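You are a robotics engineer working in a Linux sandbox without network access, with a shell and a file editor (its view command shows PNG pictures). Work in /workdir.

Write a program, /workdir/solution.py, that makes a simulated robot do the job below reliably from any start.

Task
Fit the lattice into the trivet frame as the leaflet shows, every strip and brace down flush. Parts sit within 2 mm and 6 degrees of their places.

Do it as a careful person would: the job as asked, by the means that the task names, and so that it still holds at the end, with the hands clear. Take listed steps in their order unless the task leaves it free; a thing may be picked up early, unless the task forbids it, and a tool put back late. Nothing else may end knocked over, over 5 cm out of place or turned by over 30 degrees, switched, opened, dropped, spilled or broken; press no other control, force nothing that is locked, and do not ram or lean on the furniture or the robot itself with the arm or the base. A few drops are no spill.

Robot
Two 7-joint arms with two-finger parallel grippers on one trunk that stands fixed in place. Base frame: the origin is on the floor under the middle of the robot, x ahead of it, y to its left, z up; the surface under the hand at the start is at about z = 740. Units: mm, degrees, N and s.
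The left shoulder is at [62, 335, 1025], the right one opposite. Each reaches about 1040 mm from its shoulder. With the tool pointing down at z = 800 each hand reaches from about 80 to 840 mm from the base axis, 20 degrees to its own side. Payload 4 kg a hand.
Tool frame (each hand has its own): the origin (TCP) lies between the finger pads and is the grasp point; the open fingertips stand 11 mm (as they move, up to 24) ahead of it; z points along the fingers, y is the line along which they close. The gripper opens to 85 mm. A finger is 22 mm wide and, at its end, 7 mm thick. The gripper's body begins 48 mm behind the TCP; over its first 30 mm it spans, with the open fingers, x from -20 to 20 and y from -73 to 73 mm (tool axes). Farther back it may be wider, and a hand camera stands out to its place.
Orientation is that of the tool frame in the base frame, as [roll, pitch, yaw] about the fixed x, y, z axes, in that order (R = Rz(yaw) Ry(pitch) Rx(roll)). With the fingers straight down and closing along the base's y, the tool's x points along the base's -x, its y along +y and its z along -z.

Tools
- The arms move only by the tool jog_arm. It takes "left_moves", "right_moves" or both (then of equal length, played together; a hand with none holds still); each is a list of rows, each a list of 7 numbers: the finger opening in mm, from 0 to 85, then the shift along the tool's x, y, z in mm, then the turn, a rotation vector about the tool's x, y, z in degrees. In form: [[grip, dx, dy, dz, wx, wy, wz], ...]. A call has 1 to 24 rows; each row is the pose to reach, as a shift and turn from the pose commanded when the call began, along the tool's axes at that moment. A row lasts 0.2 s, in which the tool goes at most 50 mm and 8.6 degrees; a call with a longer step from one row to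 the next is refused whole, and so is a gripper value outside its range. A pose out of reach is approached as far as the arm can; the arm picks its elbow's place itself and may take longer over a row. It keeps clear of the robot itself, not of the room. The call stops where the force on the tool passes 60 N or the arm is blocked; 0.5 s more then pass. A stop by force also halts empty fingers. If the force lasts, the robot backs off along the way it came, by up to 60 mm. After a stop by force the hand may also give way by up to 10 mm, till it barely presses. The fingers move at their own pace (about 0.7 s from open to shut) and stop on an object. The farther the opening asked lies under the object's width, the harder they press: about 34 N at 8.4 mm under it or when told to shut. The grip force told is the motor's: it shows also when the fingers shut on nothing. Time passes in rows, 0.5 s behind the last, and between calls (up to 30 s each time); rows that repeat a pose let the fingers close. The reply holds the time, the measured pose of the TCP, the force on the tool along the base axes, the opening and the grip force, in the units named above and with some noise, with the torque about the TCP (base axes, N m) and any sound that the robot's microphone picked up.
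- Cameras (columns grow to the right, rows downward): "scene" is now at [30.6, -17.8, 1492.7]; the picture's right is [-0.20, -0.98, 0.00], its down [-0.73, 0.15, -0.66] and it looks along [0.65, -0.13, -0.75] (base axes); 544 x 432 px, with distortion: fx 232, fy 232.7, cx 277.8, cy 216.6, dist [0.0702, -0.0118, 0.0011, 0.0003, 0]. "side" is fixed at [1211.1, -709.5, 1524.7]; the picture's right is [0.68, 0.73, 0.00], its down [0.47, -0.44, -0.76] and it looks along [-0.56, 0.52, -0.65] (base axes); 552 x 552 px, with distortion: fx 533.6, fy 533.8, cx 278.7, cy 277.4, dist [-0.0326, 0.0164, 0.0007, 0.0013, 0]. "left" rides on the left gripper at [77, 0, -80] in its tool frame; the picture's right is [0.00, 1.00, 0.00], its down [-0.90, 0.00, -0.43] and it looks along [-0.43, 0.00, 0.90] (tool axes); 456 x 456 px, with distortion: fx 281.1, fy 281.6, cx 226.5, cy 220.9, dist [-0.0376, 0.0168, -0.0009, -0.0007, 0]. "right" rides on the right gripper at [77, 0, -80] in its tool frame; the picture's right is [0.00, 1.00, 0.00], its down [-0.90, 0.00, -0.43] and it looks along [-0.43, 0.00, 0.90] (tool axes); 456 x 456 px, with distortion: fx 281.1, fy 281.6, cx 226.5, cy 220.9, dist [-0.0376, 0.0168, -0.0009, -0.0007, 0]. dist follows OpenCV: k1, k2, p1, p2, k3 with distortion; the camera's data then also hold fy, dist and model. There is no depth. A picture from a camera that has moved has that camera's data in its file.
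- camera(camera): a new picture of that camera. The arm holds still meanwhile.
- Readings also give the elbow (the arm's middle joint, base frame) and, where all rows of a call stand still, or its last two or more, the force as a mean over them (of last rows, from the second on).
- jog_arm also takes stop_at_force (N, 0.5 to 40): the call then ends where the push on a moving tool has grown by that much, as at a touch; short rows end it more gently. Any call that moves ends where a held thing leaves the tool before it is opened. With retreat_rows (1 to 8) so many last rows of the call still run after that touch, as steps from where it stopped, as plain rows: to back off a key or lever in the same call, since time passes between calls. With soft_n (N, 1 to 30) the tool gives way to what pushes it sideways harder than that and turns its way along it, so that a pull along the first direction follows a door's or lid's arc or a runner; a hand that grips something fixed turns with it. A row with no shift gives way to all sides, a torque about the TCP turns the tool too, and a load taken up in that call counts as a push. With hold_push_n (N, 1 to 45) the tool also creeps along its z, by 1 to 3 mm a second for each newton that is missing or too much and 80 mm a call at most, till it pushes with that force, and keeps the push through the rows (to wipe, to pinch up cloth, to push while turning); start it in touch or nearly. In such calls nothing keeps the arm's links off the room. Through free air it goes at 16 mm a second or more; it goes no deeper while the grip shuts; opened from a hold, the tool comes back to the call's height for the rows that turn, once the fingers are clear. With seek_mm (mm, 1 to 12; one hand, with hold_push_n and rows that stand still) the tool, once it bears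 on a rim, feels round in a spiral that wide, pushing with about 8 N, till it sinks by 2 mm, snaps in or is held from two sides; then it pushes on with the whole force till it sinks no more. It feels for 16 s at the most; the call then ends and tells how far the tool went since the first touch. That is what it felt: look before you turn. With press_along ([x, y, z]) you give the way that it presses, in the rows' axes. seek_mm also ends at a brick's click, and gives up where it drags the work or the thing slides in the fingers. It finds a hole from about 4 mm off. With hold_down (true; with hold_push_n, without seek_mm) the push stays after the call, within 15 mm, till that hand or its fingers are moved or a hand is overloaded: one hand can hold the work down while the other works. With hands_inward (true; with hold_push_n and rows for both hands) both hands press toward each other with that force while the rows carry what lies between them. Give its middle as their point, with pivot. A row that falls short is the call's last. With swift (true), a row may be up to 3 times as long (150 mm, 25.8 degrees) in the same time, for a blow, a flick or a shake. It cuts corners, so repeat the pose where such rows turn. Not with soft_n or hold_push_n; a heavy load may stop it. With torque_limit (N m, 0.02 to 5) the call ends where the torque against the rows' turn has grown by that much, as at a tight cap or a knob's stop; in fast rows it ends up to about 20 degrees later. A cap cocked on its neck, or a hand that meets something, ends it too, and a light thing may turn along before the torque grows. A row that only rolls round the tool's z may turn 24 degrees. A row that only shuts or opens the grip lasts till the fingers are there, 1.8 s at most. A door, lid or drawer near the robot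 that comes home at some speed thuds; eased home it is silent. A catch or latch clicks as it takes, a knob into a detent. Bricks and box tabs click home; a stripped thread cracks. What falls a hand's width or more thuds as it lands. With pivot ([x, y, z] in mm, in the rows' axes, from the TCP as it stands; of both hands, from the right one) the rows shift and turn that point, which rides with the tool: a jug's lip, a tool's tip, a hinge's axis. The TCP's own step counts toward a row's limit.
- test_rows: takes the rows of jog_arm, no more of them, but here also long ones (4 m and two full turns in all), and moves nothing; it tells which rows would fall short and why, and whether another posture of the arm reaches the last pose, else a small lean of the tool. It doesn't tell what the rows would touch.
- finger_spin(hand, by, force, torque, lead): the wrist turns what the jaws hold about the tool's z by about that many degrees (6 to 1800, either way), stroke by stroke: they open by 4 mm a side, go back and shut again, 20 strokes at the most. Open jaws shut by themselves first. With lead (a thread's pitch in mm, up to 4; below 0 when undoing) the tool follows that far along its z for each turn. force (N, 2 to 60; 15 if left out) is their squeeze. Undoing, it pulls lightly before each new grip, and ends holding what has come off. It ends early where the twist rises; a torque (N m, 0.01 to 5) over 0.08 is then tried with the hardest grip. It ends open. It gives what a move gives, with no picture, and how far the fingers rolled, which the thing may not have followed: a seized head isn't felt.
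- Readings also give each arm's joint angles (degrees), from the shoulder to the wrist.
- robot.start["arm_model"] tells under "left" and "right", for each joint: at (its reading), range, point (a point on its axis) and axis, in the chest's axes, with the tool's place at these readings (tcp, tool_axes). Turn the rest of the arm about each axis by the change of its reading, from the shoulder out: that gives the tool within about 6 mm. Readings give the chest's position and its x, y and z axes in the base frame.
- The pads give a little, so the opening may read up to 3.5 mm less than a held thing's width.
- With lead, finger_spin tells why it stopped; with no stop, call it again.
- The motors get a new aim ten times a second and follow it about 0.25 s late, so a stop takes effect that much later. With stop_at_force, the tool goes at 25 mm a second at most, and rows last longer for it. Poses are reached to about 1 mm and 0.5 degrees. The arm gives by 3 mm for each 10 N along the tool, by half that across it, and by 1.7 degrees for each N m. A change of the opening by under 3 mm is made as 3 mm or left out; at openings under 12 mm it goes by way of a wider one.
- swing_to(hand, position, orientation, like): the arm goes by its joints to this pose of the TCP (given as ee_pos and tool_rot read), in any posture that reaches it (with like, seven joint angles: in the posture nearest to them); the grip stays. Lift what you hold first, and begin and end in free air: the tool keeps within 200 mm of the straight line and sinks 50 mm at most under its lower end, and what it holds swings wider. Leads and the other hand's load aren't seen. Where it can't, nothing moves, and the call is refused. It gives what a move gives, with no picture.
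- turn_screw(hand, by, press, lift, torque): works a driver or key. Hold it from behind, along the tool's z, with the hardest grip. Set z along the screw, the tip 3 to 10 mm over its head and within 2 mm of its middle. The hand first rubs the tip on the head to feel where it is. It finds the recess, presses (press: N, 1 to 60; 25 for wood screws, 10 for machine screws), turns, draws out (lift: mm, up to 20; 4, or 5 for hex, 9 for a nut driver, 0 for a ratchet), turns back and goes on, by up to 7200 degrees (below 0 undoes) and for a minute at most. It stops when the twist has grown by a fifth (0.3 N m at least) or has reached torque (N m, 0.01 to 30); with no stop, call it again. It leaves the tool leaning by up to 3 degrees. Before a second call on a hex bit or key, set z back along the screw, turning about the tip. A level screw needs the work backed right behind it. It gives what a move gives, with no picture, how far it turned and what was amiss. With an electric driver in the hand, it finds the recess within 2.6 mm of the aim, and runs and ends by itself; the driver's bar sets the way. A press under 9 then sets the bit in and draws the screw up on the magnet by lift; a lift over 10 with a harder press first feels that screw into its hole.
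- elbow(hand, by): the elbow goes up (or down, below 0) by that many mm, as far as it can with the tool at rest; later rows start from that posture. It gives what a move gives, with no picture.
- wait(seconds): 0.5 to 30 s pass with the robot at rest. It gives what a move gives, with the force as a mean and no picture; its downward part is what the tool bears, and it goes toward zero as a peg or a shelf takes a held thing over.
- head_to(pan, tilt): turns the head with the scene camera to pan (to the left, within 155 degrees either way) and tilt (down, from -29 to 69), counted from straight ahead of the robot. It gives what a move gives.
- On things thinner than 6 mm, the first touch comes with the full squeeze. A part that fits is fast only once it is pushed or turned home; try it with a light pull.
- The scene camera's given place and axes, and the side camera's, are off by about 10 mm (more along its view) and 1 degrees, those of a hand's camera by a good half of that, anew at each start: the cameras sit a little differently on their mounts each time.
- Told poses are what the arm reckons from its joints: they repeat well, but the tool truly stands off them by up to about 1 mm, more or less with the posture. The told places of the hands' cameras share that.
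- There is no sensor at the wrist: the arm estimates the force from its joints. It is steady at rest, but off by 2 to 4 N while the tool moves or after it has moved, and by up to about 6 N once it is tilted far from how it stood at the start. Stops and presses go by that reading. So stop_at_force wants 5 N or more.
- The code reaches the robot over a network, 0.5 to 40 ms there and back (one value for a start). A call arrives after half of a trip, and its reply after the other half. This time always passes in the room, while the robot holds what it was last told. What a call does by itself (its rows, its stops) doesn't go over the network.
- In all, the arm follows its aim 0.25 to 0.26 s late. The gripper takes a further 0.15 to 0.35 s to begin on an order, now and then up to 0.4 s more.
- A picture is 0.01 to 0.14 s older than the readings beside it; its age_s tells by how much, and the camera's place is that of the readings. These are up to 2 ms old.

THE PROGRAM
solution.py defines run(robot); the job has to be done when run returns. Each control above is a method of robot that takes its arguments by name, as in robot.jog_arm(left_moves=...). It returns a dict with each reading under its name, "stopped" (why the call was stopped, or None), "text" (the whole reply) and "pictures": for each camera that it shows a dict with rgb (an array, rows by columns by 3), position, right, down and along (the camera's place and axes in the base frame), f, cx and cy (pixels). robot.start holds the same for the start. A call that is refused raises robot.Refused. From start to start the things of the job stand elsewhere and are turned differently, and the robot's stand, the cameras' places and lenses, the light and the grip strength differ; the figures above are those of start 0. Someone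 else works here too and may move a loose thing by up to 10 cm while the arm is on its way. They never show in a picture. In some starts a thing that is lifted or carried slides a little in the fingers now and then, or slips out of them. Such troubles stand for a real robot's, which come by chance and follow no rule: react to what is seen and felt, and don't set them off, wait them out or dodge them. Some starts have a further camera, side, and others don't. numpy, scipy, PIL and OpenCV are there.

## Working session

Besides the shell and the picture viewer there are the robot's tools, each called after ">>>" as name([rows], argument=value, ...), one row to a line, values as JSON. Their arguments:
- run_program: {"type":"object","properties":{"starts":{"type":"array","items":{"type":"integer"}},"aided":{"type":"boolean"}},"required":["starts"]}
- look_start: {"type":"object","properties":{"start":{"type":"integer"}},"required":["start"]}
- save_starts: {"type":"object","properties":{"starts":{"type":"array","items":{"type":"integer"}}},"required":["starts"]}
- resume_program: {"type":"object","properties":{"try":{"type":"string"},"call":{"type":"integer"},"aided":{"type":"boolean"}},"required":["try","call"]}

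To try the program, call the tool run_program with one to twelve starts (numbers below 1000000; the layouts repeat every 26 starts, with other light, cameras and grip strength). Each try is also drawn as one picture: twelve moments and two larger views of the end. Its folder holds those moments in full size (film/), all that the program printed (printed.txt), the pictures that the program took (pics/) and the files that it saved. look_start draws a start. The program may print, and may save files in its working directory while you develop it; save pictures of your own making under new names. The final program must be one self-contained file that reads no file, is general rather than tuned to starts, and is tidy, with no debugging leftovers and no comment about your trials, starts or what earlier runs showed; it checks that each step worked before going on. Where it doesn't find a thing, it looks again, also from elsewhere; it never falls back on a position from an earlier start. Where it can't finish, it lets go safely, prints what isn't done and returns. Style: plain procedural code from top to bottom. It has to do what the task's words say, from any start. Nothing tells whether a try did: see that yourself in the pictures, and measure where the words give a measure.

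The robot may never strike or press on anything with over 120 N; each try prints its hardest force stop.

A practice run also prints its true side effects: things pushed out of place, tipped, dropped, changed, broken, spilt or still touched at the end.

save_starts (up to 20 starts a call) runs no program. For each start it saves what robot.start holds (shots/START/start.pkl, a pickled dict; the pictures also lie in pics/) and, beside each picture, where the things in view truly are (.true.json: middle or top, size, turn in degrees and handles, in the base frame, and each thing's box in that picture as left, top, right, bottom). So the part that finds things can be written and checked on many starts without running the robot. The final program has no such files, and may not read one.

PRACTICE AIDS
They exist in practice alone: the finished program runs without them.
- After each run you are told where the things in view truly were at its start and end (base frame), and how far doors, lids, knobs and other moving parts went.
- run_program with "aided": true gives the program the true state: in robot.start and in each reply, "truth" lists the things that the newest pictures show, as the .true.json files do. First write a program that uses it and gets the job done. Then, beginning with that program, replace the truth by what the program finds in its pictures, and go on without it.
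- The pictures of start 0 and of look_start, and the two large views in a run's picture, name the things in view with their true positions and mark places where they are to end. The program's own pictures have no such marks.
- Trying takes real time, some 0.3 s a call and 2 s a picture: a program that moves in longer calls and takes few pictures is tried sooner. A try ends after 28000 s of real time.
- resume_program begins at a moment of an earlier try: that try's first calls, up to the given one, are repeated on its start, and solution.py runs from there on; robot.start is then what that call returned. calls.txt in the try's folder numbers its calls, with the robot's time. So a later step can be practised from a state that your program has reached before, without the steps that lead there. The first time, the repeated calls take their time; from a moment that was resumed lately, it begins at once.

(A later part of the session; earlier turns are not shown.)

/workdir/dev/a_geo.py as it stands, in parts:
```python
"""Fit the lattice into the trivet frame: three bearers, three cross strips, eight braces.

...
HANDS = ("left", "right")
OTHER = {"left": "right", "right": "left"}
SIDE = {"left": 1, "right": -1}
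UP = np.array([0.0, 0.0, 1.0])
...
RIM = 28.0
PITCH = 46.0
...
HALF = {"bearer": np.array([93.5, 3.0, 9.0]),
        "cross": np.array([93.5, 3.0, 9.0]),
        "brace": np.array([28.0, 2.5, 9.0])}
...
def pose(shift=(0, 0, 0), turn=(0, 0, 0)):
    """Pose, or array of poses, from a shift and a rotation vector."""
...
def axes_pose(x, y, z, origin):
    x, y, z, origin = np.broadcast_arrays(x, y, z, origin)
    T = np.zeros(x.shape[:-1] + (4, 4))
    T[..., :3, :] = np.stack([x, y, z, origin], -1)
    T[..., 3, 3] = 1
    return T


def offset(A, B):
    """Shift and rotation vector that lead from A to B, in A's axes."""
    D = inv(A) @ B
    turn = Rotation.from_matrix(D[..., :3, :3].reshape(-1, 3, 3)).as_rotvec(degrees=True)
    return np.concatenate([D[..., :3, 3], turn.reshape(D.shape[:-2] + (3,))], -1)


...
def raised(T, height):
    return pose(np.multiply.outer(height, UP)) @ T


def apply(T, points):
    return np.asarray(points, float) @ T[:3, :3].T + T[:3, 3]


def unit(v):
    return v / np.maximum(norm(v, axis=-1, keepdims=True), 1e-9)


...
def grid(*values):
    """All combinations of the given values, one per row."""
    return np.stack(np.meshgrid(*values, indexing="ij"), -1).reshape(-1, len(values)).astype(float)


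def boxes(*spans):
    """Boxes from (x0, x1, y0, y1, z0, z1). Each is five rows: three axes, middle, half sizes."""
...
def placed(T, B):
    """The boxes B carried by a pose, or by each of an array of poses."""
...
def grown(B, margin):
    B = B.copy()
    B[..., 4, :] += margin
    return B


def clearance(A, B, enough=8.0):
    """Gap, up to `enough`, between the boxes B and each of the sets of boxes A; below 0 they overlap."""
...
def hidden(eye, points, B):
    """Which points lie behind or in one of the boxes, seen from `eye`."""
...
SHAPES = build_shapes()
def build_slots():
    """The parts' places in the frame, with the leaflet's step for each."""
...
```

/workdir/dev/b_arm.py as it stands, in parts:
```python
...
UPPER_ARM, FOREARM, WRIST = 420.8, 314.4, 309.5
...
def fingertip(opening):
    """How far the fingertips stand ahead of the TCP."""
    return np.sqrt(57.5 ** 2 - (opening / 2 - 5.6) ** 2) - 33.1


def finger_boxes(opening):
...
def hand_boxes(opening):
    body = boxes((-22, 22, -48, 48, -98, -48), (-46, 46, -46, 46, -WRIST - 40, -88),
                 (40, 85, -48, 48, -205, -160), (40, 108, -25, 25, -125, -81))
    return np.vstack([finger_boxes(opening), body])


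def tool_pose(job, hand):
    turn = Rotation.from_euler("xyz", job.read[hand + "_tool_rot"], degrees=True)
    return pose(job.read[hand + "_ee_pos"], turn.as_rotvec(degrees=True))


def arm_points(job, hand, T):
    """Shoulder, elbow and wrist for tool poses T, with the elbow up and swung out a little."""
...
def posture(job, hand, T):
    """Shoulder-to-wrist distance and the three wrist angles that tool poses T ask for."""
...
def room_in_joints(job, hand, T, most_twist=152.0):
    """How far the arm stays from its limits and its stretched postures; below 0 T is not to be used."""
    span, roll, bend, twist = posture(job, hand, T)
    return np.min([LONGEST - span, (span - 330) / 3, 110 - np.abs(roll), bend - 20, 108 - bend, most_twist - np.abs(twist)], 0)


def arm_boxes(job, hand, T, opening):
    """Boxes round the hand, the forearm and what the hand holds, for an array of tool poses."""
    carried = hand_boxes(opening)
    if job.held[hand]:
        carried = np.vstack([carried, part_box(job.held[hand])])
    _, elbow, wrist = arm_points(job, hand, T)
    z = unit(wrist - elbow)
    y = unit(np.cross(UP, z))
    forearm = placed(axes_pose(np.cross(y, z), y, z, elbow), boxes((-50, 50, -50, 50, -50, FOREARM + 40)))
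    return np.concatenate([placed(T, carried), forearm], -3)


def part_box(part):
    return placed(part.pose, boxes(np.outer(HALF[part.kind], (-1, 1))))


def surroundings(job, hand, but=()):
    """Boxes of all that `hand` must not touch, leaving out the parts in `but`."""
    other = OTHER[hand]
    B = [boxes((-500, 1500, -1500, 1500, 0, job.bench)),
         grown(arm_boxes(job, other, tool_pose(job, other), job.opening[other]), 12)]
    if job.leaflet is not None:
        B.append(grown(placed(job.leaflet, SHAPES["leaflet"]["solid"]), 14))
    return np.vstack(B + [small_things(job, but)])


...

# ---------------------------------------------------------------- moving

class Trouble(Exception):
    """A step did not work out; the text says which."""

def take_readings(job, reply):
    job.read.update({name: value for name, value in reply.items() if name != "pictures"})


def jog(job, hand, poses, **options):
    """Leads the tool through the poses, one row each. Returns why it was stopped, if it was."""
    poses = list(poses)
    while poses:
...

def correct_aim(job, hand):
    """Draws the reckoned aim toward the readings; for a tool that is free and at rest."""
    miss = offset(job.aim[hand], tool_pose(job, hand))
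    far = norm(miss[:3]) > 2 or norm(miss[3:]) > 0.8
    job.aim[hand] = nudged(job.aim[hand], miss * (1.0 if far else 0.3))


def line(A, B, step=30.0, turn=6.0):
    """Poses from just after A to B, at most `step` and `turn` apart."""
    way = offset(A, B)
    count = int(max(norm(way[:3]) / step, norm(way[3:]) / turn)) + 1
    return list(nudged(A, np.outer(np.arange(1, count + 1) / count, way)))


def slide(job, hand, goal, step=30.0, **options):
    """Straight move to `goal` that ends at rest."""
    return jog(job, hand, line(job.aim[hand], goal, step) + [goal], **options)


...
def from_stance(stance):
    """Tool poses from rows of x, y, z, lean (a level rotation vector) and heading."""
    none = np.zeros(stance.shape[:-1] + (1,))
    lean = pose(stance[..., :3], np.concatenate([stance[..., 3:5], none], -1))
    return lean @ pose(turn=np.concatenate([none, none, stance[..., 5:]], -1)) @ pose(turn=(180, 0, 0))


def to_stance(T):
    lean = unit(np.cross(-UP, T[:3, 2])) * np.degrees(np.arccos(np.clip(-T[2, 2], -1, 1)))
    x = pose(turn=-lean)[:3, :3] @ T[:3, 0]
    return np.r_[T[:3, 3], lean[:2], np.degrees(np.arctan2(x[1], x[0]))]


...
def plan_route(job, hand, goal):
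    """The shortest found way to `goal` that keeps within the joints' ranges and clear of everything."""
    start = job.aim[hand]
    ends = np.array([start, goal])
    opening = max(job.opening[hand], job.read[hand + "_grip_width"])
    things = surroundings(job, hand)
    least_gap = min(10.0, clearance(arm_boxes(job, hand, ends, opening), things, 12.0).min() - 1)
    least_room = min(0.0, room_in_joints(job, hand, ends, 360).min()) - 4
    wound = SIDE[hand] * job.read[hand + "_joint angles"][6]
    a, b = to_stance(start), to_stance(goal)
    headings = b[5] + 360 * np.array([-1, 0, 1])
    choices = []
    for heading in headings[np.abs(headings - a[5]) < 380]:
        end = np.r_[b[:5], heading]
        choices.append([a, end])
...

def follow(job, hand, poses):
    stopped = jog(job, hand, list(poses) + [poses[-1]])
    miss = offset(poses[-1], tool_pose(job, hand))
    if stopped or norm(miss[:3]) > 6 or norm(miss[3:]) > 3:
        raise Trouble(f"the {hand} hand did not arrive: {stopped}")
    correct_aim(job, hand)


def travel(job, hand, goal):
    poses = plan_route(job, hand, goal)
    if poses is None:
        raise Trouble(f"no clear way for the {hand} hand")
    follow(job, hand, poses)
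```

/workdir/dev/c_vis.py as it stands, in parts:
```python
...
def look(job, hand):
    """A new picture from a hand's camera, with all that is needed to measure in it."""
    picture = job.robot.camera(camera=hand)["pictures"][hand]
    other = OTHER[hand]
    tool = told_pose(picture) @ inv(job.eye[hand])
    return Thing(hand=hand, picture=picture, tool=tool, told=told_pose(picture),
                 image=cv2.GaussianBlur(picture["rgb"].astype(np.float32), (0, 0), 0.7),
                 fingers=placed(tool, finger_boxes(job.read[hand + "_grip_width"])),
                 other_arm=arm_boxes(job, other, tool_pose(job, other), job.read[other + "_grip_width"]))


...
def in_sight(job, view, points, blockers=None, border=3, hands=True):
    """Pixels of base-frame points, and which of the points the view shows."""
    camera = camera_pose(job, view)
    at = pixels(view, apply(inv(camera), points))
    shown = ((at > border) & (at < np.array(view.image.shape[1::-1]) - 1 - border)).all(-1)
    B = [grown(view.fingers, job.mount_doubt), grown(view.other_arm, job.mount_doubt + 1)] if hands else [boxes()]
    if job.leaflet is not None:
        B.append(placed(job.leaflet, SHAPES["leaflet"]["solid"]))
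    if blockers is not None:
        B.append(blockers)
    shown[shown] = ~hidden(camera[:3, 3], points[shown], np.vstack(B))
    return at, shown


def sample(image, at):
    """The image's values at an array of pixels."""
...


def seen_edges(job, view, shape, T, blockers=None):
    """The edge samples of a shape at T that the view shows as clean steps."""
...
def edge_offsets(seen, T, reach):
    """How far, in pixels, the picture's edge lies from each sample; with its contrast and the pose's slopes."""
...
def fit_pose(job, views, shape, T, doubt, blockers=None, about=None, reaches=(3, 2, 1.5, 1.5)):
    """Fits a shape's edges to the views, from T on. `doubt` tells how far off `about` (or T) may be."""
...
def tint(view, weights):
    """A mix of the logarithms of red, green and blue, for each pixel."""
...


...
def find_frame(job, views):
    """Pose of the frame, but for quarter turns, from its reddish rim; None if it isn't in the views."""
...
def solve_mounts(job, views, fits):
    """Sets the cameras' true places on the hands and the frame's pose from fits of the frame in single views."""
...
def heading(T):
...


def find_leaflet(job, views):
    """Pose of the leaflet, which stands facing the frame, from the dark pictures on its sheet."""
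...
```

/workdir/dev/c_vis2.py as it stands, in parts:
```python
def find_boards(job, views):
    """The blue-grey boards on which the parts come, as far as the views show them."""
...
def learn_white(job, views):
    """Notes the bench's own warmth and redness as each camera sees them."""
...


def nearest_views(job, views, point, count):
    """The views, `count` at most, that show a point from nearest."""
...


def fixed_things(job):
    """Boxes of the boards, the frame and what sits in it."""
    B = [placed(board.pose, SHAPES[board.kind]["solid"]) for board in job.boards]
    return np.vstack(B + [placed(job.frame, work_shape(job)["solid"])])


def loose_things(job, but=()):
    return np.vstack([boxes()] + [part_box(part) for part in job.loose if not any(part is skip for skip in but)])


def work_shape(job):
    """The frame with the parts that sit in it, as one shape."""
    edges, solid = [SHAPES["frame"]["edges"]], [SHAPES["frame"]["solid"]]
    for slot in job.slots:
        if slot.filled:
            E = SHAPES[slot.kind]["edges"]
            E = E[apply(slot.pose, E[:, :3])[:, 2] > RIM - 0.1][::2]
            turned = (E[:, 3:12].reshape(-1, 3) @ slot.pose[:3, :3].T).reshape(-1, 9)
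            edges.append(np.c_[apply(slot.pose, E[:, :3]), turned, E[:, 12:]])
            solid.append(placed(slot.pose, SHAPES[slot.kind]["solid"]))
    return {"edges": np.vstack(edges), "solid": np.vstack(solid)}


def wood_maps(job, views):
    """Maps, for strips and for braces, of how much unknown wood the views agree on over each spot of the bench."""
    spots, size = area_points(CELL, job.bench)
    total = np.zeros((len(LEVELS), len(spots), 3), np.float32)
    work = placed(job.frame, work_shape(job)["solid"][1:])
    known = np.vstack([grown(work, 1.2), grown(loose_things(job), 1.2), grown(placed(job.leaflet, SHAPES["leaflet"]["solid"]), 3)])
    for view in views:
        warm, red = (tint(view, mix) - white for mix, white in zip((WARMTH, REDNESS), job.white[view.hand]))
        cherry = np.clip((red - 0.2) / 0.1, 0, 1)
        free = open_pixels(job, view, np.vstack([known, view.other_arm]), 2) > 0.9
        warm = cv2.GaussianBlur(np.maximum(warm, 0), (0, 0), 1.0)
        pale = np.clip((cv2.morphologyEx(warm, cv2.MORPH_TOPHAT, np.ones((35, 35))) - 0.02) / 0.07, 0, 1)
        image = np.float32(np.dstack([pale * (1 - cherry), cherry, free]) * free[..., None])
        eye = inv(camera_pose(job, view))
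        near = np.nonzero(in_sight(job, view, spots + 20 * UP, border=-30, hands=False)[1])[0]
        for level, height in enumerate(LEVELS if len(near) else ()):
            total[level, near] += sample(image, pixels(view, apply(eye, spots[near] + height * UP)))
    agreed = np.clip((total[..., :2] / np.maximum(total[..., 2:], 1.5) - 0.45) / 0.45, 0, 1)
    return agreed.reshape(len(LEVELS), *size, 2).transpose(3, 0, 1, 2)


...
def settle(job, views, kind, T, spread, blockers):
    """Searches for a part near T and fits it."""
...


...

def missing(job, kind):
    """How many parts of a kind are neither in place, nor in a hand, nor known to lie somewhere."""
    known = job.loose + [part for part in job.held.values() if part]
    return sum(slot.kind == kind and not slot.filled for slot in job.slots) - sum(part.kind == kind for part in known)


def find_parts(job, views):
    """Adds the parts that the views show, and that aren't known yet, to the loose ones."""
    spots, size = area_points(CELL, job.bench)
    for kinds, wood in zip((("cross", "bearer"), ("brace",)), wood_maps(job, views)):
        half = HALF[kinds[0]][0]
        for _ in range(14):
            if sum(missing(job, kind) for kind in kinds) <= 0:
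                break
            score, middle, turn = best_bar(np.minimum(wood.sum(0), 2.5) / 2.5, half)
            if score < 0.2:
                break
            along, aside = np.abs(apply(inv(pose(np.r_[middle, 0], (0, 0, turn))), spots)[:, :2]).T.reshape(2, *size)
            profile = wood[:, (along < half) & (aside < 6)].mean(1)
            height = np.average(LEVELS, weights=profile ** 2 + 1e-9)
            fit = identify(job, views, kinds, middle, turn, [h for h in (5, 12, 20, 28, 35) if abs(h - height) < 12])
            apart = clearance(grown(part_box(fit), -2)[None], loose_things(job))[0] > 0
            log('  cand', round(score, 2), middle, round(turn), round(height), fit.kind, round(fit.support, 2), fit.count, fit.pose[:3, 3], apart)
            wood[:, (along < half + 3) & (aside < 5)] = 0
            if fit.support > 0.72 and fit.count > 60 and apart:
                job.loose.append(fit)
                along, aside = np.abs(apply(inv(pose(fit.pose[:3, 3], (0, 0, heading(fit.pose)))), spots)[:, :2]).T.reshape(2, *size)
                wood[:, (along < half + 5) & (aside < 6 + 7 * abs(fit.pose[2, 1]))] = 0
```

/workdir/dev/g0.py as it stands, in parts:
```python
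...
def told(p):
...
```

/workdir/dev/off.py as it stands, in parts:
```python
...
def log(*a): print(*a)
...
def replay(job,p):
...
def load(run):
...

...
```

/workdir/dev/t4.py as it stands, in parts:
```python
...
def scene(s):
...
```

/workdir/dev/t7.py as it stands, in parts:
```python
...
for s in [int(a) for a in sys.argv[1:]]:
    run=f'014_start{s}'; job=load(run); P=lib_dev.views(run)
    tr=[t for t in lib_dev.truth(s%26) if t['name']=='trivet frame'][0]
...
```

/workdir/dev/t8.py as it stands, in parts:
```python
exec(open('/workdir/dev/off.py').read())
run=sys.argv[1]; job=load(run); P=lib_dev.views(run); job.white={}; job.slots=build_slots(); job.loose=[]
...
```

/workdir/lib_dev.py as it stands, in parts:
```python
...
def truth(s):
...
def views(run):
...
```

```bash
cd /workdir && python3 - <<'EOF'
p='/workdir/dev/b_arm.py'; s=open(p).read()
a=s.index("def surroundings"); b=s.index("# ---------------------------------------------------------------- moving")
s=s[:a]+'''def fixed_things(job):
    """Boxes of the boards, the frame and what sits in it."""
    B = [boxes()] + [placed(board.pose, SHAPES[board.kind]["solid"]) for board in job.boards]
    if job.frame is not None:
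        B.append(placed(job.frame, work_shape(job)["solid"]))
    return np.vstack(B)


def loose_things(job, but=None):
    return np.vstack([boxes()] + [part_box(part) for part in job.loose if part is not but])


def leaflet_boxes(job, margin=0.0):
    return boxes() if job.leaflet is None else grown(placed(job.leaflet, SHAPES["leaflet"]["solid"]), margin)


def surroundings(job, but=None):
    """Boxes of all that the hands must not touch, leaving out the part `but`."""
    bench = boxes((-500, 1500, -1500, 1500, 0, job.bench))
    return np.vstack([bench, leaflet_boxes(job, 12), fixed_things(job), loose_things(job, but)])


def arm_now(job, hand):
    return arm_boxes(job, hand, tool_pose(job, hand), job.read[hand + "_grip_width"])


'''+s[b:]
s=s.replace("    things = surroundings(job, hand)\n","    things = np.vstack([surroundings(job), grown(arm_now(job, OTHER[hand]), 12)])\n")
a=s.index("def follow")
s=s[:a]+'''def follow(job, hand, poses):
    stopped = jog(job, hand, list(poses) + [poses[-1]])
    miss = offset(poses[-1], tool_pose(job, hand))
    if stopped or norm(miss[:3]) > 6 or norm(miss[3:]) > 3:
        job.aim[hand] = tool_pose(job, hand)
        raise Trouble(f"the {hand} hand did not arrive: {stopped}")
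    correct_aim(job, hand)


def effort(job, hand, T):
    """A rough measure, in mm, of the way from where the hand is to each of the poses T."""
    here = tool_pose(job, hand)
    twist = posture(job, hand, T)[3] - SIDE[hand] * job.read[hand + "_joint angles"][6]
    return norm(T[..., :3, 3] - here[:3, 3], axis=-1) + 200 * norm(T[..., :3, 2] - here[:3, 2], axis=-1) + 2 * np.abs(twist)


def park(job, hand):
    """Takes a hand out to its own side, where it is in nobody's way."""
    if SIDE[hand] * job.read[hand + "_ee_pos"][1] > 510 and job.read[hand + "_ee_pos"][2] > 940:
        return
    T = from_stance(grid([520], [SIDE[hand] * 540], [960], [0], [0], np.arange(-180, 180, 20)))
    T = T[room_in_joints(job, hand, T, 110) > 0]
    for goal in T[np.argsort(effort(job, hand, T))[:6:2]]:
        poses = plan_route(job, hand, goal)
        if poses is not None:
            return follow(job, hand, poses)
    raise Trouble(f"no clear way to the side for the {hand} hand")


def make_room(job, hand, poses):
    """Parks the other hand if it is near where `hand` is to work."""
    if clearance(arm_boxes(job, hand, np.array(poses), job.opening[hand]), arm_now(job, OTHER[hand]), 40.0).min() < 35:
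        park(job, OTHER[hand])


def travel(job, hand, goal):
    poses = plan_route(job, hand, goal)
    if poses is None and not job.held[OTHER[hand]]:
        park(job, OTHER[hand])
        poses = plan_route(job, hand, goal)
    if poses is None:
        park(job, hand)
        poses = plan_route(job, hand, goal)
    if poses is None:
        raise Trouble(f"no clear way for the {hand} hand")
    follow(job, hand, poses)
'''
s=s.replace('''        take_readings(job, reply)
        if reply["stopped"]:''','''        take_readings(job, reply)
        if job.held[hand] and job.read[hand + "_grip_width"] < 1.5:
            job.held[hand] = None
            job.aim[hand] = tool_pose(job, hand) if reply["stopped"] else some[-1]
            job.lost_at = job.aim[hand][:3, 3]
            raise Trouble(f"a part slipped out of the {hand} hand")
        if reply["stopped"]:''')
open(p,'w').write(s)

p='/workdir/dev/c_vis2.py'; s=open(p).read()
a=s.index("def fixed_things"); b=s.index("def work_shape"); c=s.index("def wood_maps")
work=s[b:c]; s=s[:a]+s[c:]
s=s.replace('grown(placed(job.leaflet, SHAPES["leaflet"]["solid"]), 3)','leaflet_boxes(job, 3)')
s='''

def square_frame(job, views):
    """Turns the frame's own axes so that x runs between the deep notches, which take the bearers."""
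    marks = grid([89.0], (PITCH * np.array([-1, 0, 1])[:, None] + (-8, 0, 8)).ravel(), [14.0])
    depth = [[], []]
    for quarter in range(4):
        T = job.frame @ pose(turn=90 * quarter * UP)
        for view in views:
            at, shown = in_sight(job, view, apply(T, marks))
            facing = unit(apply(inv(T), view.told[:3, 3]) - marks)[:, 0] < -0.35
            light = sample(tint(view, (1, 0, 0)), at).reshape(3, 3)
            depth[quarter % 2] += list((light @ (0.5, -1, 0.5))[(shown & facing).reshape(3, 3).all(1)])
    log("notches", [(len(d), round(float(np.median(d)), 3)) for d in depth])
    if np.median(depth[1]) > np.median(depth[0]):
        job.frame = job.frame @ pose(turn=90 * UP)
'''+s
open(p,'w').write(s)
p='/workdir/dev/a_geo.py'; s=open(p).read()
s+="\n\n"+work.rstrip()+"\n"
open(p,'w').write(s)
p='/workdir/dev/c_vis.py'; s=open(p).read()
s=s.replace('''    if job.leaflet is not None:
        B.append(placed(job.leaflet, SHAPES["leaflet"]["solid"]))
''','''    B.append(leaflet_boxes(job))
''')
s=s.replace('''    other = OTHER[hand]
    tool = told''','''    tool = told''').replace('''arm_boxes(job, other, tool_pose(job, other), job.read[other + "_grip_width"]))''','arm_now(job, OTHER[hand]))')
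open(p,'w').write(s)
EOF
cat > dev/t10.py <<'EOF'
exec(open('/workdir/dev/off.py').read())
for s in (26,27,29,40,43,46,51):
    run=f'014_start{s}'; job=load(run); P=lib_dev.views(run)
    V=[replay(job,p) for p in P if p['tag']=='cal']; square_frame(job,V)
    tr=[t for t in lib_dev.truth(s%26) if t['name']=='trivet frame'][0]; print(s,(heading(job.frame)-tr['yaw']+90)%180-90)
EOF
export OMP_NUM_THREADS=1 OPENBLAS_NUM_THREADS=1; python3 dev/t10.py
```

```text
notches [(24, 0.08), (20, -0.007)]
26 0.012319193518948168
notches [(24, 0.123), (17, -0.004)]
27 0.23394523183127092
notches [(24, -0.007), (17, 0.186)]
29 0.43849483696044445
notches [(24, 0.098), (17, -0.013)]
40 -0.19621637354113375
notches [(23, -0.0), (19, 0.171)]
43 -0.12380604369775483
notches [(24, -0.006), (21, 0.112)]
46 0.3406569566743656
notches [(24, 0.014), (19, 0.197)]
51 -0.05592779903581402
```

```bash
cd /workdir && python3 - <<'EOF'
p='/workdir/dev/b_arm.py'; s=open(p).read()
a=s.index("        if job.held[hand] and job.read"); b=s.index("def correct_aim")
s=s[:a]+'''        stopped = reply["stopped"]
        job.aim[hand] = tool_pose(job, hand) if stopped else some[-1]
        for holder in HANDS:
            gone = job.read[holder + "_grip_width"] < 1.5 or holder == hand and "left the tool" in (stopped or "")
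            if job.held[holder] and job.opening[holder] == 0 and gone:
                job.held[holder], job.last_seen = None, job.aim[holder][:3, 3]
                raise Trouble(f"a part slipped out of the {holder} hand")
        if stopped:
            return stopped
    return None


'''+s[b:]
open(p,'w').write(s)
p='/workdir/dev/c_vis.py'; s=open(p).read()
s=s.replace('''    tool = told''','''    other = OTHER[hand]
    tool = told''').replace('other_arm=arm_now(job, OTHER[hand]))','other_arm=placed(tool_pose(job, other), hand_boxes(job.read[other + "_grip_width"])))')
open(p,'w').write(s)
p='/workdir/dev/c_vis2.py'; s=open(p).read()
s=s.replace('''def missing(job, kind):''','''def rested(job, views, fit, blockers):
    """The fit laid level on the surface under it, if the views bear that out."""
    up = fit.pose[2, :3]
    axis = np.abs(up).argmax()
    levels = job.bench + HALF[fit.kind][axis] + np.array([0, 11, 16.5, RIM])
    level = levels[np.abs(levels - fit.pose[2, 3]).argmin()]
    if axis == 0 or abs(up[axis]) < 0.96 or abs(up[0]) * HALF[fit.kind][0] > 2 or abs(level - fit.pose[2, 3]) > 2.5:
        return fit
    roll = 90 * np.round(np.degrees(np.arctan2(up[1], up[2])) / 90)
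    T = pose(np.r_[fit.pose[:2, 3], level], (0, 0, heading(fit.pose))) @ pose(turn=(roll, 0, 0))
    doubt = np.array([3, 3, 3, 0.01, 0.01, 0.01])
    doubt[[axis, axis + 3]] = 0.01, 3
    laid = fit_pose(job, views, SHAPES[fit.kind], T, doubt, blockers)
    laid.kind = fit.kind
    return laid if laid.support > fit.support - 0.08 else fit


def strip_kind(job, views, fit, blockers):
    """Tells a cross strip from an upturned bearer, and the other way round, by the step at its ends."""
    def ends(kind, T):
        edges = SHAPES[kind]["edges"]
        shape = dict(SHAPES[kind], edges=edges[np.abs(edges[:, 0]) > 87])
        found = [edge_offsets(seen, T, 1.5) for seen in (seen_edges(job, view, shape, T, blockers) for view in views) if len(seen.points)]
        return sum((np.minimum(contrast / 25, 1) * (np.abs(miss) < 0.9) - 0.4).sum() for miss, contrast, _ in found)

    other = Thing(**vars(fit))
    other.kind, other.pose = "cross" if fit.kind == "bearer" else "bearer", fit.pose @ pose(turn=(180, 0, 0))
    log("   ends", [(f.kind, round(f.pose[2, 2]), round(float(ends(f.kind, f.pose)), 1)) for f in (fit, other)])
    return max((fit, other), key=lambda f: ends(f.kind, f.pose) + 2 * f.pose[2, 2])


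def missing(job, kind):''')
s=s.replace("                job.loose.append(fit)\n","                fit.views, fit.checked = nearest_views(job, views, fit.pose[:3, 3], 3), False\n                job.loose.append(fit)\n")
open(p,'w').write(s)
EOF
cat > dev/d_scan.py <<'EOF'


# ---------------------------------------------------------------- getting to know the bench

EYE = np.array([77.0, 0.0, -80.0])
AIM = unit(np.array([-0.23, 0.0, 1.0]))


def look_at(job, hand, points, distance, directions=(-UP,), facing=None):
    """Pictures the points from about that distance and one of the directions; None if the hand can't get there."""
    points = np.atleast_2d(points)
    leans = np.arange(-48, 49, 8)
    stances = grid([0], [0], [0], leans, leans, np.arange(-180, 180, 15))
    stances = stances[norm(stances[:, 3:5], axis=1) < 50]
    T = from_stance(stances)
    T[:, :3, 3] = points.mean(0) - T[:, :3, :3] @ (EYE + distance * AIM)
    askew = norm((T[:, :3, :3] @ AIM)[:, None] - unit(np.array(directions, float)), axis=-1).min(1)
    cost = 900 * askew + 0.3 * effort(job, hand, T)
    if facing is not None:
        cost += 3 * np.abs((stances[:, 5] - facing + 180) % 360 - 180)
    job.opening[hand] = 85.0
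    other = arm_now(job, OTHER[hand])
    order = np.argsort(cost)
    order = order[room_in_joints(job, hand, T[order]) > 2][:900]
    order = order[clearance(arm_boxes(job, hand, T[order], 85.0), np.vstack([surroundings(job), grown(other, 12)]), 20.0) > 15][:150]
    screens = np.vstack([placed(tool_pose(job, OTHER[hand]), hand_boxes(job.read[OTHER[hand] + "_grip_width"])), leaflet_boxes(job)])
    for i in order:
        cost[i] += 700 * hidden(apply(T[i], EYE), points, np.vstack([screens, placed(T[i], finger_boxes(85.0))])).mean()
    for goal in T[order[np.argsort(cost[order])][:24:6]]:
        poses = plan_route(job, hand, goal)
        if poses is not None:
            follow(job, hand, poses)
            return look(job, hand)
    return None


def overview(job):
    """Pictures all round from high above the bench."""
    for hand in HANDS:
        here = tool_pose(job, hand)
        slide(job, hand, raised(here, max(0.0, 1060 - here[2, 3])))
    for hand in sorted(HANDS, key=lambda hand: -SIDE[hand] * job.read[hand + "_ee_pos"][1]):
        stance = to_stance(job.aim[hand])
        travel(job, hand, from_stance(np.r_[480, SIDE[hand] * 380, 1060, 0, 0, stance[5]]))
    views = []
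    for hand in HANDS:
        way = SIDE[hand] * np.sign(job.read[hand + "_joint angles"][6])
        for x, y, twist in ((560, 230, 135), (600, 200, 45), (600, 170, -45), (580, 290, -135)):
            travel(job, hand, from_stance(np.array([x, SIDE[hand] * y, 1060, 0, 0, -SIDE[hand] * 20 - way * twist])))
            views.append(look(job, hand))
    return views


def match_cameras(job, views):
    """Works out how the cameras truly sit on the hands from views of the frame."""
    fits = [find_frame(job, [view]) for view in views]
    good = [(view, fit) for view, fit in zip(views, fits) if fit and fit.support > 0.85]
    if not good:
        raise Trouble("the frame was not found")
    misses = solve_mounts(job, *zip(*good))
    log("mount", len(good), misses, offset(np.eye(4), job.mount["left"]), offset(np.eye(4), job.mount["right"]), job.frame[:3, 3], heading(job.frame))


def circle_frame(job):
    """Close views of the frame from all sides, by both hands."""
    views = []
    for hand in HANDS:
        park(job, OTHER[hand])
        s = SIDE[hand]
        for facing, direction in ((90 * s, (0.3, -0.6 * s, -1)), (0, (0, 0, -1)), (-90 * s, (0.2, 0, -1)), (180, (0.7, -0.2 * s, -1))):
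            views.append(look_at(job, hand, job.frame[:3, 3] + RIM * UP, 230, [direction], facing))
    return [view for view in views if view]


def survey(job):
    """Pictures from above of all the bench within reach."""
    views = []
    for hand in HANDS[::-1]:
        park(job, OTHER[hand])
        for row, y in enumerate(SIDE[hand] * np.array([70, 210, 350, 490])):
            for x in (520, 660, 800)[::(-1) ** row]:
                views.append(look_at(job, hand, (x, y, job.bench), 260))
    return [view for view in views if view]


def side_directions(T, slant):
    """Downward directions from which the faces of a part at T show."""
    across_it = unit(np.cross(UP, T[:3, 0]))
    return [side * slant * across_it - UP for side in (-1, 1)]


def part_points(kind, T):
    return apply(T, np.outer((-1, -0.7, 0.7, 1), HALF[kind] * (1, 0, 0)))


def nearer_hand(job, point):
    """The hand on the side of the point, with the other one out of its way."""
    hand = "left" if point[1] > 0 else "right"
    make_room(job, hand, [from_stance(np.r_[point[:2], job.bench + 120, 0, 0, turn]) for turn in (0, 120, 240)])
    return hand


def inspect(job, part):
    """Takes a close look at a newly found part, to be sure of its kind and pose; forgets it if it isn't there."""
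    hand = nearer_hand(job, part.pose[:3, 3])
    slant = 0.25 + 0.5 * abs(part.pose[2, 2])
    view = look_at(job, hand, part_points(part.kind, part.pose), 135 + 0.6 * HALF[part.kind][0], side_directions(part.pose, slant))
    views = part.views + [view] * 2 if view else part.views
    blockers = np.vstack([grown(fixed_things(job), -0.3), loose_things(job, part)])
    swing = np.degrees(1.5 / HALF[part.kind][0])
    fit = max((settle(job, views, part.kind, part.pose @ pose(turn=(roll, 0, 0)), (1.5, 1, 1, 5, swing, swing), blockers)
               for roll in (-15, 0, 15)), key=evidence)
    fit = rested(job, views, fit, blockers)
    if fit.kind != "brace":
        fit = strip_kind(job, views, fit, blockers)
    log("inspect", fit.kind, fit.pose[:3, 3], round(heading(fit.pose), 1), fit.pose[2, :3], round(fit.support, 2), view and view.n)
    part.kind, part.pose, part.checked = fit.kind, fit.pose, True
    if fit.support < 0.6:
        job.loose.remove(part)


def take_stock(job, views):
    """Finds and inspects the loose parts that the views show."""
    find_parts(job, views)
    for part in sorted(job.loose, key=lambda part: (part.pose[1, 3] > 0, part.pose[0, 3])):
        if not part.checked:
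            inspect(job, part)


def get_bearings(job):
    views = overview(job)
    match_cameras(job, views)
    job.mount_doubt = 3.0
    job.leaflet, score = find_leaflet(job, views)
    log("leaflet", score, job.leaflet[:3, 3], heading(job.leaflet))
    close = circle_frame(job)
    match_cameras(job, views + close)
    job.mount_doubt = 0.0
    square_frame(job, close)
    job.home = job.frame
    views = survey(job)
    learn_white(job, views)
    job.boards = find_boards(job, views)
    take_stock(job, views)
EOF
cat > dev/e_plan.py <<'EOF'


# ---------------------------------------------------------------- choosing grips

SPARE = 12.0
BACK = 60.0
NEVER = np.inf


def grip_pose(down, closing, tip, lean, width):
    """Tool pose with the fingertips' middle at `tip`, leaning from `down` about the closing direction."""
    return axes_pose(np.cross(closing, down), closing, down, tip) @ pose(turn=(0, lean, 0)) @ pose((0, 0, -fingertip(width)))


def build_grips(kind):
    """The ways to hold a part: tool poses in its own axes, the width between the fingers, and a cost."""
    half, axes = HALF[kind], np.eye(3)
    along = (0, -8, 8) if kind == "brace" else (0, -23, 23, -62, 62)
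    ways = [(2, 1, 0.0, along, (0, 6, 12, 20, 30, 42), (11, 7.5)), (1, 2, 1.0, along, (0, 7, 14, 22), (99, 3))]
    if kind == "brace":
        ways += [(1, 0, 1.0, (0, -4, 4, -8, 8), (0, 6, 12, 20), (99,)), (2, 0, 1.0, (0,), (0, 15, 30), (11,))]
    rows = []
    for down, closing, base, shifts, leans, depths in ways:
        third = 3 - down - closing
        for side, flip, shift, lean, depth in grid((1, -1), (1, -1), shifts, np.union1d(leans, np.negative(leans)), depths):
            corner = 11 * abs(np.sin(np.radians(lean)))
            reach = min(depth, 2 * half[down] - 0.4 - corner)
            tip = side * (half[down] - reach) * axes[down] + shift * axes[third]
            cost = base + (abs(lean) / 14) ** 1.5 + 3 * abs(shift) / half[0] + 3 * (depth < depths[0])
            rows.append((grip_pose(-side * axes[down], flip * axes[closing], tip, lean, 2 * half[closing]),
                         2 * half[closing], cost, depth > 50, closing == 1))
    return Thing(**dict(zip(("poses", "width", "cost", "to_floor", "by_faces"), map(np.array, zip(*rows)))))


GRIPS = {kind: build_grips(kind) for kind in HALF}


def backed(T, distance):
    return T @ pose((0, 0, -distance))


def free_space(job, hand, T, openings, things):
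    """The gap, up to 4 mm, between the things and the empty hand at each tool pose with its opening."""
    gaps = np.zeros(len(T))
    openings = np.broadcast_to(openings, len(T))
    for opening in np.unique(openings):
        some = openings == opening
        gaps[some] = clearance(np.concatenate([placed(T[some], hand_boxes(opening)), forearm_box(job, hand, T[some])], 1), things, 4.0)
    return gaps


def reach_cost(job, hand, T):
    """What it costs to stand at the tool poses T and a little above them; NEVER where the arm can't."""
    room = np.minimum(room_in_joints(job, hand, T), room_in_joints(job, hand, raised(T, 45)) + 3)
    return np.where((room > 0) & (T[..., 2, 2] < -0.55), np.maximum(0, 1 - room / 15), NEVER)


def pick_costs(job, hand, part):
    """Cost of each grip for picking a loose part up, and how much wider than it the fingers may open."""
    grips, things = GRIPS[part.kind], surroundings(job, part)
    T = part.pose @ grips.poses
    costs = np.tile(grips.cost + reach_cost(job, hand, T) + 4 * (1 + T[:, 2, 2]), (2, 1))
    spares = np.array([SPARE, 7.0])
    for cost, spare in zip(costs, spares):
        cost += (SPARE - spare) / 4
        for back, extra, least in ((0, 0, -0.7), (2.5, spare, 0.8), (25, spare, 2.0)):
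            some = np.isfinite(cost)
            gaps = free_space(job, hand, backed(T[some], back), grips.width[some] + extra, things)
            cost[some] += np.where(gaps < least, NEVER, np.maximum(0, min(back, 2.0) - gaps) * 2 * (back > 0))
    return costs.min(0), spares[costs.argmin(0)]


def seats_of(slots):
    """Each slot, with each pose in the frame that fills it."""
    turns = [(0, 0, 0), (0, 0, 180), (180, 0, 0), (0, 180, 0)]
    return [(slot, slot.pose @ pose(turn=turn)) for slot in slots for turn in turns[:4 if slot.kind == "brace" else 2]]


def seat_costs(job, hand, kind, poses, slots):
    """Cost of putting a part in with each of the tool poses (rows, in the part's axes) at each seat (columns)."""
    T = job.frame @ np.array([seat for _, seat in seats_of(slots)]) @ poses[:, None]
    cost = reach_cost(job, hand, T) + 8 * (1 + T[..., 2, 2])
    cost[np.abs(poses[:, 1, 1]) < 0.9] = NEVER
    some = np.isfinite(cost)
    cost[some] += np.where(free_space(job, hand, T[some], 2 * HALF[kind][1] + 8, surroundings(job)) < 0.8, NEVER, 0)
    return cost


def placing_costs(job, kind, slots):
    """For each hand, the cost of putting a part into one of the slots with each of the grips."""
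    grips = GRIPS[kind]
    return {hand: 2 * grips.cost + seat_costs(job, hand, kind, grips.poses, slots).min(1) for hand in HANDS}


def taking_costs(kind, giver, grip, width, placing):
    """Cost of each grip for the other hand, when it takes over a part that `giver` holds with `grip`."""
    grips = GRIPS[kind]
    cost, in_the_way = placing[OTHER[giver]].copy(), [(grip, width)]
    if np.isinf(cost).all():
        last = placing[giver].argmin()
        cost = grips.cost + 20 + placing[giver][last]
        in_the_way.append((grips.poses[last], grips.width[last]))
    for other, other_width in in_the_way:
        B = np.vstack([placed(other, hand_boxes(other_width + extra)) for extra in (0, SPARE - 4)])
        for own_width in np.unique(grips.width):
            some = np.isfinite(cost) & (grips.width == own_width)
            gaps = clearance(placed(grips.poses[some], hand_boxes(own_width + SPARE)), B, 8.0)
            cost[some] += np.where(gaps < 3, NEVER, (8 - gaps) / 3)
    return cost


def plan_fetch(job, slots):
    """The best part, hand, grip and spare opening with which to begin on one of the slots; None if there is none."""
    kind = slots[0].kind
    grips, placing = GRIPS[kind], placing_costs(job, kind, slots)
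    picks = [(part, hand, *pick_costs(job, hand, part)) for part in job.loose if part.kind == kind for hand in HANDS]
    plans = []
    for part, hand, cost, spare in picks:
        best = (cost + placing[hand]).argmin()
        plans.append((cost[best] + placing[hand][best] + 3 * part.failures, part, hand, best, spare[best]))
    if min([plan[0] for plan in plans] + [NEVER]) > 14:
        for part, hand, cost, spare in picks:
            order = np.argsort(cost + 3 * grips.by_faces * (kind == "brace"))[:np.isfinite(cost).sum()]
            for grip in np.r_[order[:4], order[4:90:6]]:
                onward = taking_costs(kind, hand, grips.poses[grip], grips.width[grip], placing).min()
                upright = abs(part.pose[2, 2]) > 0.7
                plans.append((10 + cost[grip] + onward + 4 * upright + 3 * part.failures, part, hand, grip, spare[grip]))
                if onward < 3:
                    break
    best = min(plans, key=lambda plan: plan[0], default=(NEVER,))
    log("plan", kind, round(best[0], 1))
    return best[1:] if np.isfinite(best[0]) else None


def plan_meeting(job, giver, costs):
    """The giver's tool pose and the taker's grip for a hand-over, out of the grips with the given costs."""
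    part, taker = job.held[giver], OTHER[giver]
    grips = GRIPS[part.kind]
    places = grid((560, 620, 680), np.arange(-200, 201, 50), job.bench + np.array([130, 180, 240]))
    turns = Rotation.from_quat(job.random.normal(size=(5000, 4))).as_rotvec(degrees=True)
    P = pose(places[job.random.integers(len(places), size=len(turns))], turns)
    room = np.minimum(*[room_in_joints(job, giver, backed(P @ inv(part.pose), back)) for back in (0, BACK)])
    P, room = P[room > 8], room[room > 8]
    A = P @ inv(part.pose)
    over_frame = np.abs(apply(inv(job.frame), P[:, :3, 3])[:, :2]).max(1) < 130
    options = []
    for grip in np.argsort(costs)[:min(6, np.isfinite(costs).sum())]:
        B = P @ grips.poses[grip]
        both = np.min([room] + [room_in_joints(job, taker, backed(B, back)) for back in (0, BACK)], 0)
        cost = costs[grip] + over_frame + P[:, 2, 3] / 100 - np.minimum(both, 30) / 6 + (effort(job, giver, A) + effort(job, taker, B)) / 500
        options += [(cost[i], A[i], B[i], grip) for i in np.argsort(cost + 99 * (both < 8))[:25] if both[i] > 8]
    things = surroundings(job)
    for _, A, B, grip in sorted(options, key=lambda option: option[0]):
        giving = arm_boxes(job, giver, np.array([A, backed(A, BACK)]), 85.0)
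        taking = arm_boxes(job, taker, np.array([B, backed(B, BACK)]), 85.0)
        elbows = clearance(forearm_box(job, giver, A[None]), forearm_box(job, taker, B), 60.0)[0]
        if min(clearance(giving, things, 25.0).min(), clearance(taking, things, 25.0).min()) > 20 and elbows > 50:
            return A, grip
    raise Trouble("no place was found for a hand-over")


def plan_drag(job, goal):
    """Cost, hand and tool pose (in the frame's axes) for sliding the frame to `goal` by its rim."""
    grips = np.array([pose(turn=90 * quarter * UP) @ grip_pose(-UP, np.array([flip, 0, 0]), (96, along, RIM - 12), lean, 14)
                      for quarter, flip, along, lean in grid(range(4), (1, -1), (0, -23, 23, -69, 69), (0, -12, 12, -24, 24))])
    cost = np.abs(grips[:, :2, 3]).min(1) / 40 + 20 * (1 + grips[:, 2, 2])
    lies, plans = job.frame, []
    for hand in HANDS:
        total = cost + effort(job, hand, lies @ grips) / 1000
        for job.frame in (goal, lies):
            total = total + reach_cost(job, hand, job.frame @ grips)
            some = np.isfinite(total)
            total[some] += np.where(free_space(job, hand, job.frame @ grips[some], 14 + SPARE, surroundings(job)) < 1.5, NEVER, 0)
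        plans.append((total.min(), hand, grips[total.argmin()]))
    return min(plans, key=lambda plan: plan[0])


def frame_way_clear(job, goal):
    """Whether the frame can slide straight to `goal` with room to spare."""
    things = [placed(board.pose, SHAPES[board.kind]["solid"][:1]) for board in job.boards]
    outside = [part for part in job.loose if np.abs(apply(inv(job.frame), part.pose[:3, 3])[:2]).max() > 103]
    things = np.vstack(things + [part_box(part) for part in outside] + [leaflet_boxes(job, 10)])
    gaps = clearance(placed(np.array([job.frame] + line(job.frame, goal, 15)), boxes((-103, 103, -103, 103, 0, RIM))), things, 12.0)
    return gaps.min() > min(8, gaps[0] - 1)


def plan_frame_place(job):
    """Where the frame has to lie for the hands to reach all its open slots; None if it can stay."""
    shifts = grid(np.arange(-220, 121, 10), np.arange(-100, 101, 20), [0])
    frames = pose(shifts) @ job.frame
    cost = norm(shifts, axis=1) / 60 + 3 * shifts.any(1)
    for slot in job.slots:
        if not slot.filled:
            grips = GRIPS[slot.kind]
            usable = grips.by_faces & (grips.cost < 3) & (grips.poses[:, 2, 2] < 0)
            if slot.kind == "cross":
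                usable &= np.abs(np.abs((grips.poses @ (0, 0, fingertip(6), 1))[:, 0]) - 23) < 1
            T = frames[:, None] @ slot.pose @ grips.poses[usable]
            supply = sum(part.pose[1, 3] for part in job.loose if part.kind == slot.kind)
            cost += np.min([(2 * grips.cost[usable] + 2 * reach_cost(job, hand, T)).min(1) + 4 * (SIDE[hand] * supply < 0)
                            for hand in HANDS] + [np.full(len(cost), 100)], 0)
    for i in np.argsort(cost):
        if not shifts[i].any():
            return None
        if frame_way_clear(job, frames[i]) and np.isfinite(plan_drag(job, frames[i])[0]):
            return frames[i]
EOF
python3 - <<'EOF'
p='/workdir/dev/b_arm.py'; s=open(p).read()
a=s.index("def arm_boxes"); b=s.index("def part_box")
s=s[:a]+'''def forearm_box(job, hand, T):
    _, elbow, wrist = arm_points(job, hand, T)
    z = unit(wrist - elbow)
    y = unit(np.cross(UP, z))
    return placed(axes_pose(np.cross(y, z), y, z, elbow), boxes((-50, 50, -50, 50, -50, FOREARM + 40)))


def arm_boxes(job, hand, T, opening):
    """Boxes round the hand, the forearm and what the hand holds, for an array of tool poses."""
    carried = hand_boxes(opening)
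    if job.held[hand]:
        carried = np.vstack([carried, part_box(job.held[hand])])
    return np.concatenate([placed(T, carried), forearm_box(job, hand, T)], -3)


'''+s[b:]
open(p,'w').write(s)
p='/workdir/dev/c_vis2.py'; s=open(p).read()
s=s.replace("fit.views, fit.checked = nearest_views(job, views, fit.pose[:3, 3], 3), False\n                job.loose.append(fit)","job.loose.append(Thing(kind=fit.kind, pose=fit.pose, views=nearest_views(job, views, fit.pose[:3, 3], 3),\n                                       checked=False, failures=0))")
open(p,'w').write(s)
p='/workdir/dev/d_scan.py'; s=open(p).read()
s=s.replace("        job.loose.remove(part)\n","        forget(job, part)\n").replace("def inspect(job, part):","def forget(job, part):\n    job.loose = [other for other in job.loose if other is not part]\n\n\ndef inspect(job, part):")
open(p,'w').write(s)
EOF
cat > dev/t11.py <<'EOF'
exec(open('/workdir/dev/t4.py').read().split("if __name__")[0])
KIND={'bearer strip':'bearer','cross strip':'cross','cherry brace':'brace'}
def full(s):
    job=scene(s); job.slots=build_slots(); tr=lib_dev.truth(s); f=job.frame[:3,3]
    for t in tr:
        if t['name'] in KIND:
            c=np.array(t['centre'],float); k=KIND[t['name']]
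            if t['tilt']==90 and c[2]<744: c[2]=740+HALF[k][1]
            turn=(0,t['tilt'],0) if t['tilt']<10 and k!='brace' else (t['tilt'],0,0)
            job.loose.append(Thing(kind=k,pose=pose(c,(0,0,t['yaw']))@pose(turn=turn),failures=0))
    rack=[p for p in job.loose if p.kind=='bearer' and abs(abs(heading(p.pose))-90)<1][0]; y=rack.pose[1,3]
    if s==14: job.boards=[Thing(kind='strip board',pose=pose((605,295,740),(0,0,90))),Thing(kind='brace board',pose=pose((590,-240,740),(0,0,90)))]
    else: job.boards=[Thing(kind='strip board',pose=pose((695 if s==25 else 645,y,740),(0,0,90))),Thing(kind='brace board',pose=pose((710 if s==25 else 660,y+535,740),(0,0,90)))]
    return job
if __name__=='__main__':
  log=lambda *a:None
  for s in map(int,sys.argv[1:]):
    job=full(s); t=time.time(); n=len(job.loose); g=plan_frame_place(job); out=[]
    if g is not None: out.append(f'{job.frame[:2,3]}->{g[:2,3]}'); job.frame=g
    for step in (2,3,4,5):
        while True:
            slots=[x for x in job.slots if x.step==step and not x.filled]
            if not slots: break
            plan=plan_fetch(job,slots)
            if not plan: out.append('NONE:'+str([p.pose[:3,3] for p in job.loose if p.kind==slots[0].kind])); slots[0].filled=True; continue
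            part,h,gi,sp=plan; G=GRIPS[part.kind]; forget(job,part); o=h[0]+'%.0f'%G.cost[gi]+('t' if sp<12 else ''); grip=G.poses[gi]; w=G.width[gi]
            for _ in range(3):
                c=seat_costs(job,h,part.kind,grip[None],slots)[0]
                if np.isfinite(c).any(): break
                job.held[h]=Thing(kind=part.kind,pose=inv(grip))
                try: A,gi=plan_meeting(job,h,taking_costs(part.kind,h,grip,w,placing_costs(job,part.kind,slots)))
                except Trouble: o+='!MEET'; job.held[h]=None; break
                job.held[h]=None; h=OTHER[h]; grip=G.poses[gi]; w=G.width[gi]; o+='>'+h[0]+'%.0f'%G.cost[gi]
            seats_of(slots)[c.argmin()][0].filled=True; out.append(o)
    print(s,n,'%.0fs'%(time.time()-t),*out,flush=True)
EOF
export OMP_NUM_THREADS=1 OPENBLAS_NUM_THREADS=1; (timeout 550 python3 dev/t11.py 0 1 2 3 4 5 6 7 8 9 10 11 12 > /tmp/a.txt 2>&1 &  timeout 550 python3 dev/t11.py 13 14 15 16 17 18 19 20 21 22 23 24 25 > /tmp/b.txt 2>&1; wait); cat /tmp/a.txt /tmp/b.txt
```

```text
0 14 11s [ 755. -129.]->[ 635. -109.] r0 r0 r0 r1 r1 r3>l1 r0 r0 r4 l4>r0 l0 l0 l0 NONE:[array([791. , 203. , 742.5])]
1 14 10s [780.  19.]->[630.  39.] r0 r0 r0 r1 r1 r2>l1 l0 l0 l0 l0 l0 l0 l3 l2>r0
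2 14 9s [722. -92.]->[632. -72.] r0 r0 r0 r1 r1 r1 l0 l0 l1>r0 l1>r0 l0 l3 l3 NONE:[array([783. , 166. , 742.5])]
3 14 9s [ 710. -118.]->[640. -98.] r0 r0 r0 r1 r1 r1 l0 l0 l0 r3 l0t l1>r0 l2>r0 NONE:[array([783.,  99., 749.])]
4 14 9s [746.  -3.]->[646.  -3.] r0 r0 r0 r1 r1 r1 l0 l0 l0 r3 l0 l0 l0 l2>r0
5 14 10s [687. -30.]->[637. -10.] r0 r0 r0 r1 r1 r1 l0 l0 l0 l4 l0 l0 l0t l2>r1>l0
6 14 9s [730.  37.]->[630.  37.] r0 r0 r0 r1 r1 r1 l0 l0 l0 l0 l2>r0 l2>r0 l2>r0 NONE:[array([538., 359., 749.])]
7 14 9s [666.  89.]->[626.  49.] r0 r0 r0 l1 r1 r3>l1 l0 l0 l0 l0 l0 l0 l3 l1>r0
8 14 10s [709.  32.]->[619.  52.] r0 r0 r0 r1 r1 r1 l0 l0 l0 l0 l0 l0 l0t l2>r2>l0
9 14 9s [702.  64.]->[622.  64.] r0 r0 r0 l1 r1 r1 l0 l0 l0 l0 l0 l3 NONE:[array([614., 225., 750.]), array([780., 373., 749.])] NONE:[array([614., 225., 750.]), array([780., 373., 749.])]
10 14 9s [683. -23.]->[633.  17.] r0 r0 r0 r1 r1 r1 l0 l0 l0 l0 l0 l3 r2>l0 NONE:[array([785. , 276. , 742.5])]
11 14 9s [793. -19.]->[653. -19.] r0 r0 r0 r1 r1 r1 l0 r0 l0 l1>r0 l0 l0 l0 NONE:[array([772., 245., 749.])]
12 14 9s [689. -53.]->[639. -53.] r0 r0 r0 r1 r1 r1 l0 l0 l0 l0 l0 l4 l4>r3 NONE:[array([529. , 288. , 742.5])]
13 14 10s [689.  34.]->[649.  14.] r0 r0 r0 r1 r1 r1 l0 l0 l0 l0 l0 l0 l6>r4 l3>r1>l0
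14 14 11s l0 l0 l0 l1 l1t l1 r0 r0 r0 r0 r0 r0 r2>l0 l4>r0
15 14 9s [730.  58.]->[640.  58.] r0 r0 r0 l1 r1 l2 l0 l0 l0 l0 l0 l3 l1>r4 NONE:[array([539. , 306. , 742.5])]
16 14 9s [761. -23.]->[661. -23.] r0 r0 r1>l4 l1 r1 r1 l0 l0 l0 l0 l3 l3t l2>r0 l2>r4
17 14 9s [765. -78.]->[665. -58.] r0 r0 r0 r1 r1 r3>l1 l0 l0 l0 NONE:[array([535. , 283. , 742.5]), array([538. , 223. , 742.5]), array([655., 275., 760.]), array([756., 307., 749.]), array([768., 145., 749.])] l0 r4>l0 l4>r0 NONE:[array([756., 307., 749.]), array([768., 145., 749.])]
18 14 9s [790.   6.]->[630.  46.] r0 r0 r0 r1 r1 r3>l1 l0 l0 l0 l0 l1>r0 NONE:[array([634. , 412. , 742.5]), array([751., 173., 749.]), array([788. , 267. , 742.5])] NONE:[array([634. , 412. , 742.5]), array([751., 173., 749.]), array([788. , 267. , 742.5])] NONE:[array([634. , 412. , 742.5]), array([751., 173., 749.]), array([788. , 267. , 742.5])]
19 14 12s [ 759. -130.]->[ 639. -110.] r0 r0 r0 r1 r1 r1 l0 l0 r4 l1>r0 l0 l0 l0 l2>r0
20 14 9s [797. -33.]->[637. -13.] r0 r0 r0 r1 r1 r3>l1 l0 l0 l0 l0 l0 l0 l1>r0 r4>l1>r0
21 14 10s [659. -64.]->[639. -44.] r0 r0 r0 r1 r1 r1 l0 l0 l4 l1>r0 l0 l0 l3 l2t>r0
22 14 9s [ 730. -111.]->[630. -91.] r0 r0 r0 r1 r1 r4 l0 l0 l0 r0 l0 l0 l2>r0 l4>r0
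23 14 8s [765.  39.]->[645.  39.] r0 r0 r0 r1 r1 r1 l0 l0 l0 l0 l0 l0 l3 l4>r0
24 14 9s [720. -19.]->[640.   1.] r0 r0 r0 r1 r1 r1 l0 l0 l0 l0 l0 l0 l2>r0 NONE:[array([612., 361., 748.])]
25 14 7s [709. -91.]->[679. -71.] r0 r0 NONE:[array([ 805., -345.,  760.])] r1 r1 r1 l0 l4 l2>r0 l2>r0 l0 l2>r0 l2>r0 NONE:[array([828., 150., 749.])]
```

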